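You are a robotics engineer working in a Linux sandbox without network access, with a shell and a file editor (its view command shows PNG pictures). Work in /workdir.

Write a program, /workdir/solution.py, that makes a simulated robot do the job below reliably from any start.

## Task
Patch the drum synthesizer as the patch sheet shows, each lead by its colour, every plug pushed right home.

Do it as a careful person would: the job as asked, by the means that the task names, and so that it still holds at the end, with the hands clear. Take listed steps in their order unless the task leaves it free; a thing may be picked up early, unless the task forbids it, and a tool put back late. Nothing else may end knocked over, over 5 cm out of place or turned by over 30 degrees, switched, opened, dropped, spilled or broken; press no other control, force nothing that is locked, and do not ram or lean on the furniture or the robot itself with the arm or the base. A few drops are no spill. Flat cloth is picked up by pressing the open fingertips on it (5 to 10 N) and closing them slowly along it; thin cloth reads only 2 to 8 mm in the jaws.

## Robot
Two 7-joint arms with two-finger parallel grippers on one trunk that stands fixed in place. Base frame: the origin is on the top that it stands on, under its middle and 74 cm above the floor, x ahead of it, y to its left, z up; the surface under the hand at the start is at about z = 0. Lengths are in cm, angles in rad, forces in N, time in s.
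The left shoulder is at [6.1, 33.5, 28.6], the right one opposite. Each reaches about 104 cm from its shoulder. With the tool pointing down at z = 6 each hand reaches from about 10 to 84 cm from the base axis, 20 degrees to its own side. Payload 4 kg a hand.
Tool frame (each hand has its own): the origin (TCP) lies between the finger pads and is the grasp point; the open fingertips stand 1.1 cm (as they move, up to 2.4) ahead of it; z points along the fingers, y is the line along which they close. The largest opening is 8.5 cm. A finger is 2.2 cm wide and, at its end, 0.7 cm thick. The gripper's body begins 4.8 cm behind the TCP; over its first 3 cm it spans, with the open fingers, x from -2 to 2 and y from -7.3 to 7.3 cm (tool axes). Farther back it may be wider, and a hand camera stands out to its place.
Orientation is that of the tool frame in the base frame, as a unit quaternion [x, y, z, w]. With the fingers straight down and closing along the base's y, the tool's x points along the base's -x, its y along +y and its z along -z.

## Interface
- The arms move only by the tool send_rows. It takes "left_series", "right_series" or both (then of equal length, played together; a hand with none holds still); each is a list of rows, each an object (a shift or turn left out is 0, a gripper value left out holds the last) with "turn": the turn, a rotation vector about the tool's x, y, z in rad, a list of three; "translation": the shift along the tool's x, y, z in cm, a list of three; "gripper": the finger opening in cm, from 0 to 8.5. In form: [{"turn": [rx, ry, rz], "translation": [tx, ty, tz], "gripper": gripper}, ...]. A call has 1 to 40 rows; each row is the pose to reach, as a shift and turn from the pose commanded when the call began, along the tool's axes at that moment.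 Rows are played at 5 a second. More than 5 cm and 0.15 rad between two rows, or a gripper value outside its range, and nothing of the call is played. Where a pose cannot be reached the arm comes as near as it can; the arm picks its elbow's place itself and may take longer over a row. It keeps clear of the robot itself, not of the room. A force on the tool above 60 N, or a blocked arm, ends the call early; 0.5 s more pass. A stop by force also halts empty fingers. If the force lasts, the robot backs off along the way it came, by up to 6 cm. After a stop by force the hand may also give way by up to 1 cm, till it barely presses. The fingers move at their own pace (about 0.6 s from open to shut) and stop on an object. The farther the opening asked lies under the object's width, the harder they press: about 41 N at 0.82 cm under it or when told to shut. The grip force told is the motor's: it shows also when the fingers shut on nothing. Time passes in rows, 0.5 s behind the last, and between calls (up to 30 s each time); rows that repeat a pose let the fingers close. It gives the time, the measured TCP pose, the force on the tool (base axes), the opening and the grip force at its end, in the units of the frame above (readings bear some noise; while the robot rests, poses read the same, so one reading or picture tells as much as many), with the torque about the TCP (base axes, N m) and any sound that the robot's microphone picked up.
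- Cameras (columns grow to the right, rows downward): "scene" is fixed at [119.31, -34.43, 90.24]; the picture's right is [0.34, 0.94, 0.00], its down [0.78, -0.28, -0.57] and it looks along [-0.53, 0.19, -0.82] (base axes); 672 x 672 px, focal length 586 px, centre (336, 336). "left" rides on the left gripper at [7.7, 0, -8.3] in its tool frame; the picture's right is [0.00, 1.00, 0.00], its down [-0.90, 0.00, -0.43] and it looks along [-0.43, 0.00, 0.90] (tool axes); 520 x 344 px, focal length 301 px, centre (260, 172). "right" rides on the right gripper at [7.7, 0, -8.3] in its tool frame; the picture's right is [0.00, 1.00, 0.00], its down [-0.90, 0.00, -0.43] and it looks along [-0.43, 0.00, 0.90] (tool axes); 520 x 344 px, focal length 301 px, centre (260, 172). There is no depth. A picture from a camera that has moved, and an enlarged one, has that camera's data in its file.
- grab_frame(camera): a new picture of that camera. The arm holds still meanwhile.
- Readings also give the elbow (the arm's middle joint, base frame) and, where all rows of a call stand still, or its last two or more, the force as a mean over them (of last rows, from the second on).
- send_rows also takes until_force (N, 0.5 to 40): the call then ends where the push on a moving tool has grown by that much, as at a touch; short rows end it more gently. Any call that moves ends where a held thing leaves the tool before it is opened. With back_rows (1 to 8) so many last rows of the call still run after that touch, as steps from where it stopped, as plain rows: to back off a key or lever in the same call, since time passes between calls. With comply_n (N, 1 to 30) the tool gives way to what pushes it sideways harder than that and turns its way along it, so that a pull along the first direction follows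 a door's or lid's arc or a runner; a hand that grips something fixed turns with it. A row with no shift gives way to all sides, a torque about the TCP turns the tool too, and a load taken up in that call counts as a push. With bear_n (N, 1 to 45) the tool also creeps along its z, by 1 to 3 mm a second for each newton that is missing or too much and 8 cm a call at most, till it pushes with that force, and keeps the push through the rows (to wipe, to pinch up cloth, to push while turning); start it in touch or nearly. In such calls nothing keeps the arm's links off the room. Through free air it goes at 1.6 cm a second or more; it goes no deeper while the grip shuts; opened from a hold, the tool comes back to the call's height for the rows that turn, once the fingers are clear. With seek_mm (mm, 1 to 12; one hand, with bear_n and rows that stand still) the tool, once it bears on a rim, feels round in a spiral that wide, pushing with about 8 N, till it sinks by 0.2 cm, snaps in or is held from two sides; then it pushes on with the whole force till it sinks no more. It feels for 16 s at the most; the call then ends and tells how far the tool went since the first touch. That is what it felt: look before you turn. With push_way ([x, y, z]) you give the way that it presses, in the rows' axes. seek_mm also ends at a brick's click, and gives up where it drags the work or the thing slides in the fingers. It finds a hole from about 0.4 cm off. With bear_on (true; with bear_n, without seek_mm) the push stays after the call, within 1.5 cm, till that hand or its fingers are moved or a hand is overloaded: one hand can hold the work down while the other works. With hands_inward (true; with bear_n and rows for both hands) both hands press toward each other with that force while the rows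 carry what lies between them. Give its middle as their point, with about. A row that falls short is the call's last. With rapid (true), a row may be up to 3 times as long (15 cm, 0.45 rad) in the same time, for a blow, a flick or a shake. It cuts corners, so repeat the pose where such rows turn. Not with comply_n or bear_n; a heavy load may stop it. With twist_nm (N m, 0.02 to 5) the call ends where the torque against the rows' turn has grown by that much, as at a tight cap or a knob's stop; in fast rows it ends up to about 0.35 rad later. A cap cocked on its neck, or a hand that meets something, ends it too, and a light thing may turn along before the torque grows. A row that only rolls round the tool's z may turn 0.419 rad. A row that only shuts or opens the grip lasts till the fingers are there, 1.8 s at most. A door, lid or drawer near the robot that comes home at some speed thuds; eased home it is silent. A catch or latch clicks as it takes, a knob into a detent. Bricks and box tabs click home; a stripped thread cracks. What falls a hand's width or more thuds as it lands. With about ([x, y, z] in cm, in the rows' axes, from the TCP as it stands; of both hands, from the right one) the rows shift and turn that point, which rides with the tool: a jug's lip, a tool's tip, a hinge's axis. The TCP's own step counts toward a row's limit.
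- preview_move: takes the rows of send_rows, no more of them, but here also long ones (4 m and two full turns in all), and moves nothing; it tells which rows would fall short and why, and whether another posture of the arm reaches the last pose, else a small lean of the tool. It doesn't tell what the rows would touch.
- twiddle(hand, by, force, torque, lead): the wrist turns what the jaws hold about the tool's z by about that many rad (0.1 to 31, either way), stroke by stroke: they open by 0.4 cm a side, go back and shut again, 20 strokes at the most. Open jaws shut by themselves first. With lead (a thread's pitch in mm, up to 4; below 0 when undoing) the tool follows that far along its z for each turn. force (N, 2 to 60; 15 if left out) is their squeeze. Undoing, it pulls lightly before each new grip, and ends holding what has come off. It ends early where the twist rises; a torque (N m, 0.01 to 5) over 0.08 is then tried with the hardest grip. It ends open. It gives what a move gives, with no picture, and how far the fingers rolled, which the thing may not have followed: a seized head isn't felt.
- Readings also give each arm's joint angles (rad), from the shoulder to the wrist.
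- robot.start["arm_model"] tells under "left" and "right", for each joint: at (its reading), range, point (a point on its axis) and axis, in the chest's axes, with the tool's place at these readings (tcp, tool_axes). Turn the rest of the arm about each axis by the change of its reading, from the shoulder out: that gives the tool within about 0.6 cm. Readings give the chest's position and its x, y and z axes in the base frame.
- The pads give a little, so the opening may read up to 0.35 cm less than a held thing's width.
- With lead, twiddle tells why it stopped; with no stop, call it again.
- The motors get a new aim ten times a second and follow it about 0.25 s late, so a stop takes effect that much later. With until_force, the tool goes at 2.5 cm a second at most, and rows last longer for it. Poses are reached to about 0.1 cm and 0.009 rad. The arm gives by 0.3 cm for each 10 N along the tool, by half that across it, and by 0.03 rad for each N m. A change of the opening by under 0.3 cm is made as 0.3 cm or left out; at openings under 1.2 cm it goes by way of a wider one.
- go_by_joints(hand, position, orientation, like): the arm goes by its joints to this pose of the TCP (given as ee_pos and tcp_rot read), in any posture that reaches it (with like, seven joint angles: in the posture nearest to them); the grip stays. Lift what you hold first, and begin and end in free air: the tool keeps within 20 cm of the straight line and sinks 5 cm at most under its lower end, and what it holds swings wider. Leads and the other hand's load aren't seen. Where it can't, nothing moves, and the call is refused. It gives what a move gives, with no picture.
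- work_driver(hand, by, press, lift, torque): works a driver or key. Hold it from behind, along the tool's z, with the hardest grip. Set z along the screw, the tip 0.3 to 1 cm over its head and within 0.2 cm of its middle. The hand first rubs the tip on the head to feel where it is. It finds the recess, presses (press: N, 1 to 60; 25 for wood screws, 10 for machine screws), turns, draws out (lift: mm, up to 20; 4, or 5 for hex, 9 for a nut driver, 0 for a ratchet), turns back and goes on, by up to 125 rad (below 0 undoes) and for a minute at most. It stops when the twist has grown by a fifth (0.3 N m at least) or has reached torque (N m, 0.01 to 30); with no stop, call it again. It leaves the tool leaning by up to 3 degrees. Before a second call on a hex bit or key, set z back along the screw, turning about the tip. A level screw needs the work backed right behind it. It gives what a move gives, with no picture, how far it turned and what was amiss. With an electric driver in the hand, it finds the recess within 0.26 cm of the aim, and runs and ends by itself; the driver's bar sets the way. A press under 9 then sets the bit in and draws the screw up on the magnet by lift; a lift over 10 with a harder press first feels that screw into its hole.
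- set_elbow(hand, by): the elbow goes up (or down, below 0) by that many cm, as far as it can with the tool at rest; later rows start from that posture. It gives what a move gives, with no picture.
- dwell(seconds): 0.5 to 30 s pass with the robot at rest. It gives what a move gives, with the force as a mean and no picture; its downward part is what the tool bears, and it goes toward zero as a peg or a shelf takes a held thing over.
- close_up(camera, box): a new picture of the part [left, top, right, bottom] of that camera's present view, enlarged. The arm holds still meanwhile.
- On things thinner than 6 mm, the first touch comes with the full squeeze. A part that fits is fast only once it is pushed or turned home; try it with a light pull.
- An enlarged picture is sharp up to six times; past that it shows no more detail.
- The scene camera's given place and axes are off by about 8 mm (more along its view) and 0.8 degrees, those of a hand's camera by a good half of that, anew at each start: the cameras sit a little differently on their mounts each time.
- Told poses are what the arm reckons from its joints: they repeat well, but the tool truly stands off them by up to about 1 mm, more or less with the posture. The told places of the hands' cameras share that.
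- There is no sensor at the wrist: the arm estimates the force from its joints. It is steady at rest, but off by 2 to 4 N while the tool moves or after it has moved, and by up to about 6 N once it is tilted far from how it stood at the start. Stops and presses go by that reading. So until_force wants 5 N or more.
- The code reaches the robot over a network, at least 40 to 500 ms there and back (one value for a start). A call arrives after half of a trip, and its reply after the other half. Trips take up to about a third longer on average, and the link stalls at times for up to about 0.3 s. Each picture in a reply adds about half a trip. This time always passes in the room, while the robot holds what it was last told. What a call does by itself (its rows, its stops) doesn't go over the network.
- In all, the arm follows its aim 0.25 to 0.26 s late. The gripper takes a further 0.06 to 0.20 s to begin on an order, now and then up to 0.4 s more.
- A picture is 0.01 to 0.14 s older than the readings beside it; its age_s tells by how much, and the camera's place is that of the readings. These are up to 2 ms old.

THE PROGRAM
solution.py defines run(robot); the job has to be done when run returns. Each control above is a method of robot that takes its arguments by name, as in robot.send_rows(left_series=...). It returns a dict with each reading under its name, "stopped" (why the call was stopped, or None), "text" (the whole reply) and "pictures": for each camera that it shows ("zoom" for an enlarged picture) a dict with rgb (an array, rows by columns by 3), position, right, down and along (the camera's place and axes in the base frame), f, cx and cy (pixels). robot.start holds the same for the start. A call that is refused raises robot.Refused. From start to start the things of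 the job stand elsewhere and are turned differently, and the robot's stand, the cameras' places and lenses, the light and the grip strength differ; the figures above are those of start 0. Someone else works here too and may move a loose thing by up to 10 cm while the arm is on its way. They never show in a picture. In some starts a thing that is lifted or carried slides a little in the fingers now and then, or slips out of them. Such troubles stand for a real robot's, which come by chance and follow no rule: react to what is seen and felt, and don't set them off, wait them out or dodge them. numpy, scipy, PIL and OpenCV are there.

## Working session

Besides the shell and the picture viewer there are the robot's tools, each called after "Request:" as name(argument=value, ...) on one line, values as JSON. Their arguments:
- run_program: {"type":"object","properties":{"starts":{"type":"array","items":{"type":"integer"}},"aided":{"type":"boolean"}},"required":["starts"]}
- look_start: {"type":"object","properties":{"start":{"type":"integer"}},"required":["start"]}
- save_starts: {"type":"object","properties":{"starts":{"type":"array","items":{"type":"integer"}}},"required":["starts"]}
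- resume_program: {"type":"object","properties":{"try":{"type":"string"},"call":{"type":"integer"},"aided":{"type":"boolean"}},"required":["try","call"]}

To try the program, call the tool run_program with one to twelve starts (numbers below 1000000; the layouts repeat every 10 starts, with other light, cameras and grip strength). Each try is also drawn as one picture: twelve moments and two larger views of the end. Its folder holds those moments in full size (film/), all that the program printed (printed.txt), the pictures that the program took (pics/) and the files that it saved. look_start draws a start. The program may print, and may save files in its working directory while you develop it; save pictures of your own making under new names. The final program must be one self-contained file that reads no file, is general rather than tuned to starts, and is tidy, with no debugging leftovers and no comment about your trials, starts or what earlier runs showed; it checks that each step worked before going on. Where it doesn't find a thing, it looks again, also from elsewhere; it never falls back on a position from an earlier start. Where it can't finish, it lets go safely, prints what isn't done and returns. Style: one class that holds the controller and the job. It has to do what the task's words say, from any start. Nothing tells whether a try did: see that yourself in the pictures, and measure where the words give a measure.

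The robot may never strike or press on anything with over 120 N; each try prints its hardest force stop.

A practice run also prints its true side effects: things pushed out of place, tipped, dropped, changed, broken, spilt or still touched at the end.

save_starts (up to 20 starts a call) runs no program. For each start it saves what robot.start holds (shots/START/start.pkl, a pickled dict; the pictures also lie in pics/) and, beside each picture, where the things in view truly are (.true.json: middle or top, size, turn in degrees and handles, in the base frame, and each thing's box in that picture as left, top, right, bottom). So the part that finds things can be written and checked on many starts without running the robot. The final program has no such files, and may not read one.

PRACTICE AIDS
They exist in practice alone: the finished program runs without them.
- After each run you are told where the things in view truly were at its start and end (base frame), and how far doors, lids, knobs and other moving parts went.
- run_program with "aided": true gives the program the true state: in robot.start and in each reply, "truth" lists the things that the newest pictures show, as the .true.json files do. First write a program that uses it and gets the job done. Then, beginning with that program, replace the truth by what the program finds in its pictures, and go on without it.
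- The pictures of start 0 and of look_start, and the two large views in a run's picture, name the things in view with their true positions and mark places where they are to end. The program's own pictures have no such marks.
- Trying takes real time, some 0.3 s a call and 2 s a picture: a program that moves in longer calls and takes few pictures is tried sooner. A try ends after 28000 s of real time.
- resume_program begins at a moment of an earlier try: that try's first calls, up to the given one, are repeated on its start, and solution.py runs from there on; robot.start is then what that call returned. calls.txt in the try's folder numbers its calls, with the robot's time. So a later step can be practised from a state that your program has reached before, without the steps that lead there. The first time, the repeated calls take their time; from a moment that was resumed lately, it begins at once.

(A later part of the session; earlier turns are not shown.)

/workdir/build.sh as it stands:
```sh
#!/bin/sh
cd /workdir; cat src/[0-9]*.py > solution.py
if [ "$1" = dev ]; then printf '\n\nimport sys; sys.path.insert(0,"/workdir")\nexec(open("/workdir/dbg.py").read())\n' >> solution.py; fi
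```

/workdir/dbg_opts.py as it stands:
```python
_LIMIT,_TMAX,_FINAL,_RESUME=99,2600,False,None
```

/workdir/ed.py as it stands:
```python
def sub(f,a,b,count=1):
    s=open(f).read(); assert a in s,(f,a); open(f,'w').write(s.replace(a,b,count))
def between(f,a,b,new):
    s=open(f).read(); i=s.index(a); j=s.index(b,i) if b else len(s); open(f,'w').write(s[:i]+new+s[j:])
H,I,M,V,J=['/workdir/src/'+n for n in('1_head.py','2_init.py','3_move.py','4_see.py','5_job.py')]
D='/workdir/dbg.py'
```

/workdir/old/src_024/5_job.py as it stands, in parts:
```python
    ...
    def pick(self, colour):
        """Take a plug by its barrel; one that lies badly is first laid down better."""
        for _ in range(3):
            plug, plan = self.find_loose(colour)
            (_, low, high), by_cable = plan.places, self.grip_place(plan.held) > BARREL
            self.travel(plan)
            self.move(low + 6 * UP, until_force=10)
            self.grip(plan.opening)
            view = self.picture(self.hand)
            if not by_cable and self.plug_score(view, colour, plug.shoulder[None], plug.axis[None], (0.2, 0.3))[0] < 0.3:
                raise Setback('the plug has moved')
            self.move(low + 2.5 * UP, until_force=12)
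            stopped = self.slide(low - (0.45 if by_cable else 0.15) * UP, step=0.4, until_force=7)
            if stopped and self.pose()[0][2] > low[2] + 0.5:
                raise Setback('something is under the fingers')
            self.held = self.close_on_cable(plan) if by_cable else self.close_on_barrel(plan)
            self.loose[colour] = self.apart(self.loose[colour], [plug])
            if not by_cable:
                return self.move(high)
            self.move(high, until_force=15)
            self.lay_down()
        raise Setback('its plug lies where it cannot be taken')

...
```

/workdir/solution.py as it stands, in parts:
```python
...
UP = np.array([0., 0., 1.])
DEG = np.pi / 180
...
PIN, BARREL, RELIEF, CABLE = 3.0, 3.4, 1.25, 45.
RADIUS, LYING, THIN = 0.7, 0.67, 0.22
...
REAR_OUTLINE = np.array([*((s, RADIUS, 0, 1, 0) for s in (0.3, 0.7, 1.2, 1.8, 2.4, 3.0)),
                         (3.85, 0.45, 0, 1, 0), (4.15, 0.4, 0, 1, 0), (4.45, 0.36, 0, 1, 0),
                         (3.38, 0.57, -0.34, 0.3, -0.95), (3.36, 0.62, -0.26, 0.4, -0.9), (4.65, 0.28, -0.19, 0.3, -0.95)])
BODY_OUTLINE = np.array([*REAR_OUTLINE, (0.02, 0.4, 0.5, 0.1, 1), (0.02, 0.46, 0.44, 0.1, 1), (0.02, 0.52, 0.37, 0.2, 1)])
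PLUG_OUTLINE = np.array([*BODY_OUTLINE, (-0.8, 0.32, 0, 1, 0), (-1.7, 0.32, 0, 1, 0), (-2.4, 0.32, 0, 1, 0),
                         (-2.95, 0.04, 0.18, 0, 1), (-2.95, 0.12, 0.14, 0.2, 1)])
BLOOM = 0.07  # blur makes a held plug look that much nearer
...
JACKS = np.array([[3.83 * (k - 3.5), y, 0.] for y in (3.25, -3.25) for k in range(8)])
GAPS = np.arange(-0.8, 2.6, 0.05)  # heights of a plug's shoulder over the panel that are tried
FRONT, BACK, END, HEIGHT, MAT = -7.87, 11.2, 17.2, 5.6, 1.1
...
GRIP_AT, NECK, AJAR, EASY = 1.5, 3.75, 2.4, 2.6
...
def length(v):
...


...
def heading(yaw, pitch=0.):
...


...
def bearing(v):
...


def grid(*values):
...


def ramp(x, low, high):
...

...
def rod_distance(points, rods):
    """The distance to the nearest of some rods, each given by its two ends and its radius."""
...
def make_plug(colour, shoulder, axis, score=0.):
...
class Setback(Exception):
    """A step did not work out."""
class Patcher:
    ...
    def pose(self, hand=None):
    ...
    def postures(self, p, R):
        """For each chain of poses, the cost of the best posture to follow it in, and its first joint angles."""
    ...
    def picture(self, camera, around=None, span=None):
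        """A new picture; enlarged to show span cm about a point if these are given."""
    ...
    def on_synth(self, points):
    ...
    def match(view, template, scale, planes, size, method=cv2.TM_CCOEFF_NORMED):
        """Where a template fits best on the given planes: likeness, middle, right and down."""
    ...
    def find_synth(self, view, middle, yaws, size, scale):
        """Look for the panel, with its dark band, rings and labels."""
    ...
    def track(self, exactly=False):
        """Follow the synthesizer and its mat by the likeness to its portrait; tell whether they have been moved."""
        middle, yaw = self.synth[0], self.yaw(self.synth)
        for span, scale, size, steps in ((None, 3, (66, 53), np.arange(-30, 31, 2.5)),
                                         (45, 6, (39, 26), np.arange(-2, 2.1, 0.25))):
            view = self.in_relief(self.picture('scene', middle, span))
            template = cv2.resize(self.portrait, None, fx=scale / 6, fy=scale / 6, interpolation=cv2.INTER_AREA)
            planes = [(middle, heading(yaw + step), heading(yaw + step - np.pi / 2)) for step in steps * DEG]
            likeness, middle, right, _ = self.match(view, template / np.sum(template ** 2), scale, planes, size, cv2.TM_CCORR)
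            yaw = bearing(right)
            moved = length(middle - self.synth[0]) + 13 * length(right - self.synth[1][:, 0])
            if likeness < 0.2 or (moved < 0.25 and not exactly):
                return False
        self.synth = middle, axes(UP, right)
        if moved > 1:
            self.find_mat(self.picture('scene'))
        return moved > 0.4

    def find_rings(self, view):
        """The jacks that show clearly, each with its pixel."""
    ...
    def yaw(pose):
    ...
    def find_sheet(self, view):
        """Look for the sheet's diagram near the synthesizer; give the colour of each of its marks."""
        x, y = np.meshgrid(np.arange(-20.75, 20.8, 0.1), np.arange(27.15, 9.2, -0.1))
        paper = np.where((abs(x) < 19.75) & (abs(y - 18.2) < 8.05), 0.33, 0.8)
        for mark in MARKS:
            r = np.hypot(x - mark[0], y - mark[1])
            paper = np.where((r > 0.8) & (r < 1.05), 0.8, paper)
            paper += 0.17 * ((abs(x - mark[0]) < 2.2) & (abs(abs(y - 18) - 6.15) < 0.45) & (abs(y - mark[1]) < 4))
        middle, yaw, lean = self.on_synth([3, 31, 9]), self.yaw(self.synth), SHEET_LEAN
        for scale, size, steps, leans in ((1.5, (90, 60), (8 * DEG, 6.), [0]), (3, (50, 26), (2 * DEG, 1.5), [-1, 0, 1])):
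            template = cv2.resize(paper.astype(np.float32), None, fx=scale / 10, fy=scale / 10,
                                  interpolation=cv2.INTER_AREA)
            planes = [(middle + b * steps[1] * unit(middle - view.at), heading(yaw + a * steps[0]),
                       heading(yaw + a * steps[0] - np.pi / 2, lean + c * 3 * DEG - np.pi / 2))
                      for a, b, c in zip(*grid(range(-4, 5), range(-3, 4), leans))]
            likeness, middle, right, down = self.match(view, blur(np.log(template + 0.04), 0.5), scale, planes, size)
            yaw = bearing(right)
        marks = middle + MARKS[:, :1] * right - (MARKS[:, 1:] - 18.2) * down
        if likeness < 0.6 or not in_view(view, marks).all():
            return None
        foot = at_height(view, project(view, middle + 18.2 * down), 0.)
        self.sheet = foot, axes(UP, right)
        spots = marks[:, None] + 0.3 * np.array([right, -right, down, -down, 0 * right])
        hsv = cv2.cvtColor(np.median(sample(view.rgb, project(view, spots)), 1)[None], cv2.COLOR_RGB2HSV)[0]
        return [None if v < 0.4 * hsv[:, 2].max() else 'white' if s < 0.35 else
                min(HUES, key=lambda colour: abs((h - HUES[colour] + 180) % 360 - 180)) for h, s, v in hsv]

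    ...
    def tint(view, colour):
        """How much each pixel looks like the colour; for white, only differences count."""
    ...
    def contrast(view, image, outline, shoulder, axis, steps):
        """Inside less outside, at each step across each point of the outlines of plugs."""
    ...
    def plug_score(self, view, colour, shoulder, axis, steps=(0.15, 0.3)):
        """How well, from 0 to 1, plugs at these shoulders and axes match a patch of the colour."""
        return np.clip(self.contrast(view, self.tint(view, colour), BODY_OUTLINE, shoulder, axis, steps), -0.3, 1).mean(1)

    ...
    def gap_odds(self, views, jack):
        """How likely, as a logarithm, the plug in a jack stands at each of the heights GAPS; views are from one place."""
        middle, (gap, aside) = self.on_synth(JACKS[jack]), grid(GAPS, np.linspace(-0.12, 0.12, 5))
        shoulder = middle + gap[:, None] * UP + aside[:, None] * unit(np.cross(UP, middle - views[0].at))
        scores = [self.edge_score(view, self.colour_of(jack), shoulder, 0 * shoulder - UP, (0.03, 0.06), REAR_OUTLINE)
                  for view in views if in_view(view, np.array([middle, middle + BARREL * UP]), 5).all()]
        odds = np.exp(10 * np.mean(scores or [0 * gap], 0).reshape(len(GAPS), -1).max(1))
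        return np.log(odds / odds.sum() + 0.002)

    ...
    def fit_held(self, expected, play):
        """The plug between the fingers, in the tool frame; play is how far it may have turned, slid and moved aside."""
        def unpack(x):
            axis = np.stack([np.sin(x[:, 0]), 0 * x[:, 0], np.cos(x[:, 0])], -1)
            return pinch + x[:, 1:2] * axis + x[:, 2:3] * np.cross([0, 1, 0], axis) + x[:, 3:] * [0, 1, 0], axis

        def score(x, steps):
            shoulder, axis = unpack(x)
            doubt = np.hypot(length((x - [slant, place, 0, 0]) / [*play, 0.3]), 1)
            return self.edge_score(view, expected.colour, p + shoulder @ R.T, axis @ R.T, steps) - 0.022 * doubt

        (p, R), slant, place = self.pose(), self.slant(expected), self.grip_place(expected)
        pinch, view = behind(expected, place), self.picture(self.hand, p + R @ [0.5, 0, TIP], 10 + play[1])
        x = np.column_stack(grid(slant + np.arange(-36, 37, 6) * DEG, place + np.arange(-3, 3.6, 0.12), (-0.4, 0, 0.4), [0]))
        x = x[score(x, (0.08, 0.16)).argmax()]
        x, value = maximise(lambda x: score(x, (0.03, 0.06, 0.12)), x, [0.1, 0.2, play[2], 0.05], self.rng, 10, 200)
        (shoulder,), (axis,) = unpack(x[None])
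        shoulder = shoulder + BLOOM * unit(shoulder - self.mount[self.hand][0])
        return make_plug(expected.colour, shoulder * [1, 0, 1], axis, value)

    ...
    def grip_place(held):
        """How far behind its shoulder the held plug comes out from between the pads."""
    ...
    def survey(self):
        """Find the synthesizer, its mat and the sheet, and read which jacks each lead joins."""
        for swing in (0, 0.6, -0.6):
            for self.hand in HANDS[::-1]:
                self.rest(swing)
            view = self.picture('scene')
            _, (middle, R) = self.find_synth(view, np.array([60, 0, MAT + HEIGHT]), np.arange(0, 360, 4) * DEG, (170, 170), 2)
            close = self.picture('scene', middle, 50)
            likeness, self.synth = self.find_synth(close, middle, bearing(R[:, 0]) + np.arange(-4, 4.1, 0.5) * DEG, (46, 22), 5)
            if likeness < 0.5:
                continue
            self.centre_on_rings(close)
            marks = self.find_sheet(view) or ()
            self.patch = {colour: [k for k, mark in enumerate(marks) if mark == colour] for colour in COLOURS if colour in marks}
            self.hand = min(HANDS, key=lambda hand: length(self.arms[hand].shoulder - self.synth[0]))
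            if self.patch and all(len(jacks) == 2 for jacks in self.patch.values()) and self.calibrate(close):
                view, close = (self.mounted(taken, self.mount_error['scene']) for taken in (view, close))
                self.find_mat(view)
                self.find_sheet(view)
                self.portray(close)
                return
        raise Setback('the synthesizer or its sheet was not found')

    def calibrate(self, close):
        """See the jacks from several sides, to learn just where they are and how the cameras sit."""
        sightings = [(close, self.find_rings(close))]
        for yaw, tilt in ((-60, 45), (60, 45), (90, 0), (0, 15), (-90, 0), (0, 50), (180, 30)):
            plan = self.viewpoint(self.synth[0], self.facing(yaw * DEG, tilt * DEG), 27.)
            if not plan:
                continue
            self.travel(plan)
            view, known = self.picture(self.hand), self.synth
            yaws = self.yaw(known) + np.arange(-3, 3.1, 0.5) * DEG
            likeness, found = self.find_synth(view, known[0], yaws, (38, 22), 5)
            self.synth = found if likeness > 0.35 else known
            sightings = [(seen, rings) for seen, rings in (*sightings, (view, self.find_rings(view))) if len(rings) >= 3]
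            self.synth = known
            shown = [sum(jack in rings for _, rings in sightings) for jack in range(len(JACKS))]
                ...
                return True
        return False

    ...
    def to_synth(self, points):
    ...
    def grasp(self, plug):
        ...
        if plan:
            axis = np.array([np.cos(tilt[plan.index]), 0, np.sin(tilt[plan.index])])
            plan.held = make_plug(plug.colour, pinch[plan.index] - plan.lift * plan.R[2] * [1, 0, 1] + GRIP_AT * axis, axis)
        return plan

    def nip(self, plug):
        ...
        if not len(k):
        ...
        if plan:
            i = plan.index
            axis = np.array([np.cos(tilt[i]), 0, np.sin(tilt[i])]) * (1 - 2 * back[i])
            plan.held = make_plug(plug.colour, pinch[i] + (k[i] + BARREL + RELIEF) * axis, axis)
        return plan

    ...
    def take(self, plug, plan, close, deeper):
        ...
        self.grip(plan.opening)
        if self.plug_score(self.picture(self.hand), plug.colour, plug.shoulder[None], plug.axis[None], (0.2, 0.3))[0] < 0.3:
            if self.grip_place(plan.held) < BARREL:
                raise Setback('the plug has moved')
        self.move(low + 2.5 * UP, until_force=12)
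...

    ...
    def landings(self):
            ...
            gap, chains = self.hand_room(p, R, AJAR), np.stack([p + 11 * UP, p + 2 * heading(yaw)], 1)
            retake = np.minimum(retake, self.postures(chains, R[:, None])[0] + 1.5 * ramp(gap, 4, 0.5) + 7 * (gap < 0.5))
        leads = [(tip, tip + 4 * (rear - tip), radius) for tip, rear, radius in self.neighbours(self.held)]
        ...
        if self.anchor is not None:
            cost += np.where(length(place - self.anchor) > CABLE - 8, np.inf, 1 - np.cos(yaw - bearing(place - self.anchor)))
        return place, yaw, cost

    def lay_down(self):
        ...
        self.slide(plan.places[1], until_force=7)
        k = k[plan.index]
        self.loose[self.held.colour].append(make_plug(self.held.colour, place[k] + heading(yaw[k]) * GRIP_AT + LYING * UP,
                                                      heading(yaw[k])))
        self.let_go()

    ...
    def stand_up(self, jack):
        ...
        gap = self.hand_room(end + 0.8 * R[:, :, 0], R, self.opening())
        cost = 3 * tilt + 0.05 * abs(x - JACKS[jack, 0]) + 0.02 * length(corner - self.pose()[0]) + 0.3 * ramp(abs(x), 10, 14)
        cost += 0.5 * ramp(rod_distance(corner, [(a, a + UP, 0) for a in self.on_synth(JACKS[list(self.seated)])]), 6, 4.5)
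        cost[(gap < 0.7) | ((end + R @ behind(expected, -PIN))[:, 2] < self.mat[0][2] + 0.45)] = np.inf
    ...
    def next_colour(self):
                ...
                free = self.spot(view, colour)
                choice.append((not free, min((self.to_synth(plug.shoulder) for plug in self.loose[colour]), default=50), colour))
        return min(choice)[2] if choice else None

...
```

```bash
cd /workdir && cp -r src old/src_pre_tidy && python3 - <<'E'
from ed import *
sub(H,"""                         (3.38, 0.57, -0.34, 0.3, -0.95), (3.36, 0.62, -0.26, 0.4, -0.9), (4.65, 0.28, -0.19, 0.3, -0.95)])
BODY_OUTLINE = np.array([*REAR_OUTLINE, (0.02, 0.4, 0.5, 0.1, 1), (0.02, 0.46, 0.44, 0.1, 1), (0.02, 0.52, 0.37, 0.2, 1)])""",
"""                         (3.38, 0.57, -0.34, 0.3, -0.95), (3.36, 0.62, -0.26, 0.4, -0.9),
                         (4.65, 0.28, -0.19, 0.3, -0.95)])
BODY_OUTLINE = np.array([*REAR_OUTLINE, (0.02, 0.4, 0.5, 0.1, 1), (0.02, 0.46, 0.44, 0.1, 1),
                         (0.02, 0.52, 0.37, 0.2, 1)])""")
sub(V,"""            likeness, middle, right, _ = self.match(view, template / np.sum(template ** 2), scale, planes, size, cv2.TM_CCORR)""",
"""            template = template / np.sum(template ** 2)
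            likeness, middle, right, _ = self.match(view, template, scale, planes, size, cv2.TM_CCORR)""")
sub(V,"""        for scale, size, steps, leans in ((1.5, (90, 60), (8 * DEG, 6.), [0]), (3, (50, 26), (2 * DEG, 1.5), [-1, 0, 1])):""",
"""        for scale, size, steps, leans in ((1.5, (90, 60), (8 * DEG, 6.), [0]),
                                          (3, (50, 26), (2 * DEG, 1.5), [-1, 0, 1])):""")
sub(V,"""        return np.clip(self.contrast(view, self.tint(view, colour), BODY_OUTLINE, shoulder, axis, steps), -0.3, 1).mean(1)""",
"""        jumps = self.contrast(view, self.tint(view, colour), BODY_OUTLINE, shoulder, axis, steps)
        return np.clip(jumps, -0.3, 1).mean(1)""")
sub(V,'''"""How likely, as a logarithm, the plug in a jack stands at each of the heights GAPS; views are from one place."""''',
'''"""How likely, as a logarithm, the plug in a jack stands at each height of GAPS, by views from one place."""''')
sub(V,"""        x = np.column_stack(grid(slant + np.arange(-36, 37, 6) * DEG, place + np.arange(-3, 3.6, 0.12), (-0.4, 0, 0.4), [0]))""",
"""        x = np.column_stack(grid(slant + np.arange(-36, 37, 6) * DEG, place + np.arange(-3, 3.6, 0.12),
                                 (-0.4, 0, 0.4), [0]))""")
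sub(J,"""            _, (middle, R) = self.find_synth(view, np.array([60, 0, MAT + HEIGHT]), np.arange(0, 360, 4) * DEG, (170, 170), 2)
            close = self.picture('scene', middle, 50)
            likeness, self.synth = self.find_synth(close, middle, bearing(R[:, 0]) + np.arange(-4, 4.1, 0.5) * DEG, (46, 22), 5)""",
"""            middle, yaws = np.array([60, 0, MAT + HEIGHT]), np.arange(0, 360, 4) * DEG
            _, (middle, R) = self.find_synth(view, middle, yaws, (170, 170), 2)
            close, yaws = self.picture('scene', middle, 50), bearing(R[:, 0]) + np.arange(-4, 4.1, 0.5) * DEG
            likeness, self.synth = self.find_synth(close, middle, yaws, (46, 22), 5)""")
sub(J,"""            self.patch = {colour: [k for k, mark in enumerate(marks) if mark == colour] for colour in COLOURS if colour in marks}""",
"""            self.patch = {colour: [k for k, mark in enumerate(marks) if mark == colour]
                          for colour in COLOURS if colour in marks}""")
sub(J,"""            sightings = [(seen, rings) for seen, rings in (*sightings, (view, self.find_rings(view))) if len(rings) >= 3]""",
"""            sightings.append((view, self.find_rings(view)))
            sightings = [(seen, rings) for seen, rings in sightings if len(rings) >= 3]""")
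sub(J,"""            axis = np.array([np.cos(tilt[plan.index]), 0, np.sin(tilt[plan.index])])
            plan.held = make_plug(plug.colour, pinch[plan.index] - plan.lift * plan.R[2] * [1, 0, 1] + GRIP_AT * axis, axis)""",
"""            i = plan.index
            axis = np.array([np.cos(tilt[i]), 0, np.sin(tilt[i])])
            plan.held = make_plug(plug.colour, pinch[i] - plan.lift * plan.R[2] * [1, 0, 1] + GRIP_AT * axis, axis)""")
sub(J,"""        if self.plug_score(self.picture(self.hand), plug.colour, plug.shoulder[None], plug.axis[None], (0.2, 0.3))[0] < 0.3:
            if self.grip_place(plan.held) < BARREL:
                raise Setback('the plug has moved')""",
"""        view = self.picture(self.hand)
        likeness, = self.plug_score(view, plug.colour, plug.shoulder[None], plug.axis[None], (0.2, 0.3))
        if likeness < 0.3 and self.grip_place(plan.held) < BARREL:
            raise Setback('the plug has moved')""")
sub(J,"""            retake = np.minimum(retake, self.postures(chains, R[:, None])[0] + 1.5 * ramp(gap, 4, 0.5) + 7 * (gap < 0.5))""",
"""            awkward, _ = self.postures(chains, R[:, None])
            retake = np.minimum(retake, awkward + 1.5 * ramp(gap, 4, 0.5) + 7 * (gap < 0.5))""")
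sub(J,"""            cost += np.where(length(place - self.anchor) > CABLE - 8, np.inf, 1 - np.cos(yaw - bearing(place - self.anchor)))""",
"""            lead = place - self.anchor
            cost += np.where(length(lead) > CABLE - 8, np.inf, 1 - np.cos(yaw - bearing(lead)))""")
sub(J,"""        k = k[plan.index]
        self.loose[self.held.colour].append(make_plug(self.held.colour, place[k] + heading(yaw[k]) * GRIP_AT + LYING * UP,
                                                      heading(yaw[k])))""",
"""        colour, place, axis = self.held.colour, place[k[plan.index]], heading(yaw[k[plan.index]])
        self.loose[colour].append(make_plug(colour, place + GRIP_AT * axis + LYING * UP, axis))""")
sub(J,"""        cost = 3 * tilt + 0.05 * abs(x - JACKS[jack, 0]) + 0.02 * length(corner - self.pose()[0]) + 0.3 * ramp(abs(x), 10, 14)
        cost += 0.5 * ramp(rod_distance(corner, [(a, a + UP, 0) for a in self.on_synth(JACKS[list(self.seated)])]), 6, 4.5)""",
"""        plugs = [(at, at + UP, 0) for at in self.on_synth(JACKS[list(self.seated)])]
        cost = (3 * tilt + 0.05 * abs(x - JACKS[jack, 0]) + 0.02 * length(corner - self.pose()[0])
                + 0.3 * ramp(abs(x), 10, 14) + 0.5 * ramp(rod_distance(corner, plugs), 6, 4.5))""")
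sub(J,"""                choice.append((not free, min((self.to_synth(plug.shoulder) for plug in self.loose[colour]), default=50), colour))""",
"""                nearest = min((self.to_synth(plug.shoulder) for plug in self.loose[colour]), default=50)
                choice.append((not free, nearest, colour))""")
E
awk 'length>120 {print FILENAME":"FNR": "$0}' src/*.py; ./build.sh dev && python3 -m py_compile solution.py && cat dbg.py | head -150
```

```text
# development tail: logs to log.txt in the run folder, compares with truth when aided
import pickle as _pk, traceback as _tb, time as _time
np.set_printoptions(precision=2, suppress=True, linewidth=200)
_LOG=open('log.txt','w'); _DATA=[]; _N=[0]
def _log(P,*a): print('%4d %5.0f'%(_N[0],P.readings.get('time_s',0)),*a,file=_LOG,flush=True)
def print(*a,file=None,flush=False,_p=print):
    if file is None: _p('          >>',*a,file=_LOG,flush=True)
    _p(*a,file=file,flush=flush)
def _true(P,colour,near,axis):
    T=[t for t in P.readings.get('truth') or [] if t['name']==colour+' jack plug']
    if not T: return None
    t=min(T,key=lambda t:length(np.array(t['centre'])-(near-0.8*axis)))
    a=max([heading((t['yaw']+s)*DEG,(t['tilt']-90)*DEG) for s in(-90,90)],key=lambda a:a@axis)
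    return make_plug(colour,np.array(t['centre'])+0.8*a,a)
def _desc(P,p): return '%s@%.0f,%.0f s%.2f'%(P.from_synth(p.shoulder).round(1),(bearing(p.axis)-P.yaw(P.synth))/DEG%360,np.arcsin(p.axis[2])/DEG,p.score)
def _slim(v): return dict(camera=v.camera,rgb=(v.rgb*255).round().astype(np.uint8),at=v.at,axes=v.axes,f=v.f,centre=v.centre)
def _wrap(name,after=None,before=None):
    f=getattr(Patcher,name)
    def g(P,*a,**k):
        if before: before(P,*a,**k)
        r=f(P,*a,**k)
        if after: after(P,r,*a,**k)
        return r
    setattr(Patcher,name,g)
def _ztrue(P,jack=None):
    at=P.pose()[0]+P.pose()[1]@P.held.shoulder if jack is None else P.on_synth(JACKS[jack])
    T=[t for t in P.readings.get('truth') or [] if 'plug' in t['name'] and length((t['centre']-at)[:2])<1.5]
    return 'z%.1f'%(T[0]['centre'][2]-7.5) if T else 'z?'
_STATES={}
def _save(P,*a,tag=''):
    _STATES[_N[0]]=_pk.dumps(({k:v for k,v in vars(P).items() if k not in('robot','first_view','readings')},{k:v for k,v in P.readings.items() if k!='pictures'},tag,a))
    _pk.dump(({c:SimpleNamespace(**{**vars(v),'rgb':np.zeros(v.rgb.shape,bool),'grey':None}) for c,v in P.first_view.items()},_STATES),open('states.pkl','wb'))
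for _n in('patch_plug','plug_in','inspect'): _wrap(_n,before=lambda P,*a,_n=_n:_save(P,*a,tag=_n))
def _insp(P,S):
    V=sum(S,[]); _log(P,'GAPS',{j:round(float(g),2) for j,g in P.gaps(S).items() if abs(g)>0.07} if S else None)
    Z={j:_ztrue(P,j) for j in P.seated}; _log(P,'INSPECT',len(V),{j:z for j,z in Z.items() if z!='z0.0'})
    _DATA.append(('inspect',set(P.seated),P.patch,Z,[_slim(v) for v in V],(P.synth,P.mat,P.sheet)))
_wrap('inspect',_insp)
def _cmd(P,r,control,aim,**k):
    if r or P.readings.get('heard') or 'bear_n' in k:
        _log(P,'   bear%d'%k['bear_n'] if 'bear_n' in k else '   stop' if r else '   heard',str(P.readings['stopped'])[-150:][:110] if 'until_force' not in k else 'touch %s'%k['until_force'],P.readings.get('heard') or '','tip %.2f'%P.tip_height() if P.held else '',_ztrue(P) if 'bear_n' in k and P.held else '',P.from_synth(P.pose()[0]).round(1) if P.synth else '','w%.2f'%P.opening())
_wrap('command',_cmd)
_V=[None]
_wrap('fit_plug',before=lambda P,views,p:_V.__setitem__(0,views))
def _exam(P,p,guess):
    views=_V[0] or []; _V[0]=None
    t=_true(P,guess.colour,(p or guess).shoulder,(p or guess).axis)
    _DATA.append(('lying',guess,p,t,[_slim(v) for v in views],(P.synth,P.mat,P.sheet)))
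    if not p: return _log(P,'examine: none; guess',_desc(P,guess),'' if not t else 'true '+_desc(P,t))
    _log(P,'examine',_desc(P,p),'off %.1f'%length(p.shoulder-guess.shoulder),'cable %d'%len(p.cable),'' if not t else 'ERR %.2f'%length(behind(p,.8)-behind(t,.8)))
_wrap('examine',_exam)
def _fl(P,r,*a):
    p,plan=r; f=plan.R[:,0]; _log(P,'grasp %s cost %.1f tilt %.0f skew %.0f roll %.0f open %.1f'%(P.hand,plan.cost,np.arcsin(f[2])/DEG,((bearing(f)-bearing(p.axis))/DEG+180)%360-180,np.arcsin(plan.R[2,1])/DEG,getattr(plan,'opening',0)),'at %.0f'%(P.grip_place(plan.held) if plan.held else 99),'q',plan.q.round(1))
_wrap('find_loose',_fl)
_PIC=[None]
_wrap('picture',lambda P,v,*a:_PIC.__setitem__(0,v))
def _held(P,h,exp,*a):
    view=_PIC[0]
    p,R=P.pose(); t=_true(P,h.colour,p+R@h.shoulder,R@h.axis); tt=None
    if t:
        b=P.slant(h)+np.arange(-40,40,0.25)*DEG; A=np.column_stack([np.sin(b),0*b,np.cos(b)]); a=A[(abs(np.arccos(-A@R[2])-np.arccos(-t.axis[2]))+0.02*abs(b-P.slant(h))).argmin()]
        tt=make_plug(t.colour,(t.shoulder-0.8*t.axis-p)@R+0.8*a,a)
    d=lambda h:'b%.0f s%.2f B%s'%(P.slant(h)/DEG,P.grip_place(h),behind(h,P.grip_place(h))[[0,2]])
    _log(P,'  held',d(h),'y%.2f sc%.2f w%.2f'%(h.shoulder[1],h.score,P.opening()),'| exp',d(exp),'' if not t else '| true %s TIPERR %s'%(d(tt),behind(h,-PIN)-behind(tt,-PIN)))
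    _DATA.append(('held',exp,h,tt,_slim(view),(p,R)))
_wrap('fit_held',_held)
_wrap('adjust',lambda P,r,s:_log(P,'adjust %.3f'%r,[len(x[1]) for x in s],P.synth[0],'%.2f'%(P.yaw(P.synth)/DEG),{c:np.r_[e[:3],e[3:]/DEG] for c,e in P.mount_error.items() if e.any()}))
_FREE={}
_wrap('spot',lambda P,r,v,c:_FREE.__setitem__(c,r))
_S=[None]
_wrap('track',lambda P,r,**k:_S[0] is not P.synth and _log(P,'TRACK moved',P.synth[0]-_S[0][0],'%.1f'%((P.yaw(P.synth)-P.yaw(_S[0]))/DEG)),lambda P,**k:_S.__setitem__(0,P.synth))
_wrap('upright',lambda P,r,j,h:_log(P,'insert',j,r and 'yaw %.0f cost %.1f'%((bearing(r.R[:,0])-P.yaw(P.synth))/DEG%360,r.cost)))
def _leap(P,r,*a):
    F=length(np.array(P.readings[P.hand+'_wrist_force']))
    if F>9: _log(P,'   FORCE %.0f after leap'%F,P.from_synth(P.pose()[0]).round(0) if P.synth else '')
_wrap('leap',_leap)
_wrap('route',lambda P,r,g:len(r)>1 and _log(P,'   route vias',len(r)-1))
def _pp(P,c):
    _pk.dump(_DATA,open('data.pkl','wb'))
    if len(P.seated)>=_LIMIT or P.readings['time_s']>_TMAX: raise KeyboardInterrupt
    _log(P,'=====',c,len(P.seated),'free' if _FREE.get(c) else '',*[_desc(P,p) for p in P.loose[c]])
_wrap('patch_plug',before=_pp)
_wrap('close_on_cable',lambda P,r,pl:_log(P,'nipped w%.2f'%P.opening()))
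_wrap('find_proud',lambda P,r:_log(P,'PROUD',P.proud))
_wrap('take_stock',lambda P,r:_log(P,'STOCK',len(P.seated)))
_wrap('let_go',before=lambda P:_log(P,'letgo',P.from_synth(P.pose()[0]).round(0),'%.0f'%((bearing(P.pose()[1][:,0])-P.yaw(P.synth))/DEG%360)))
for _n in('lay_down','stand_up','rest','reseat','wipe','hoist','sweep','push_neck'): _wrap(_n,before=lambda P,*a,_n=_n:_log(P,_n))
_LIMIT,_TMAX,_FINAL,_RESUME=99,2500,True,None
exec(open('/workdir/dbg_opts.py').read())
class _Count:
    def __init__(s,r): s._r=r
    def __getattr__(s,n):
        f=getattr(s._r,n)
        if n in('start','Refused'): return f
        def g(**k): _N[0]+=1; return f(**k)
        return g
def _resume(robot):
    views,states=_pk.load(open('/workdir/runs/%s/states.pkl'%_RESUME[0],'rb')); state,readings,tag,a=_pk.loads(states[_RESUME[1]])
    P=Patcher.__new__(Patcher); vars(P).update(state,robot=_Count(robot),first_view=views,readings=robot.start if 'time_s' in robot.start and 'left_ee_pos' in robot.start else readings)
    _N[0]=_RESUME[1]; _then(P,*a); return P
def run(robot):
    P=None
    try:
        if _RESUME: P=_resume(robot)
        else: P=Patcher(_Count(robot)); P.run()
    except KeyboardInterrupt: pass
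    except Exception: _LOG.write(_tb.format_exc()); print('CRASH')
    if P: _log(P,'END',len(P.seated),'cpu %.0f'%_time.process_time())
    _pk.dump(_DATA,open('data.pkl','wb'))
```

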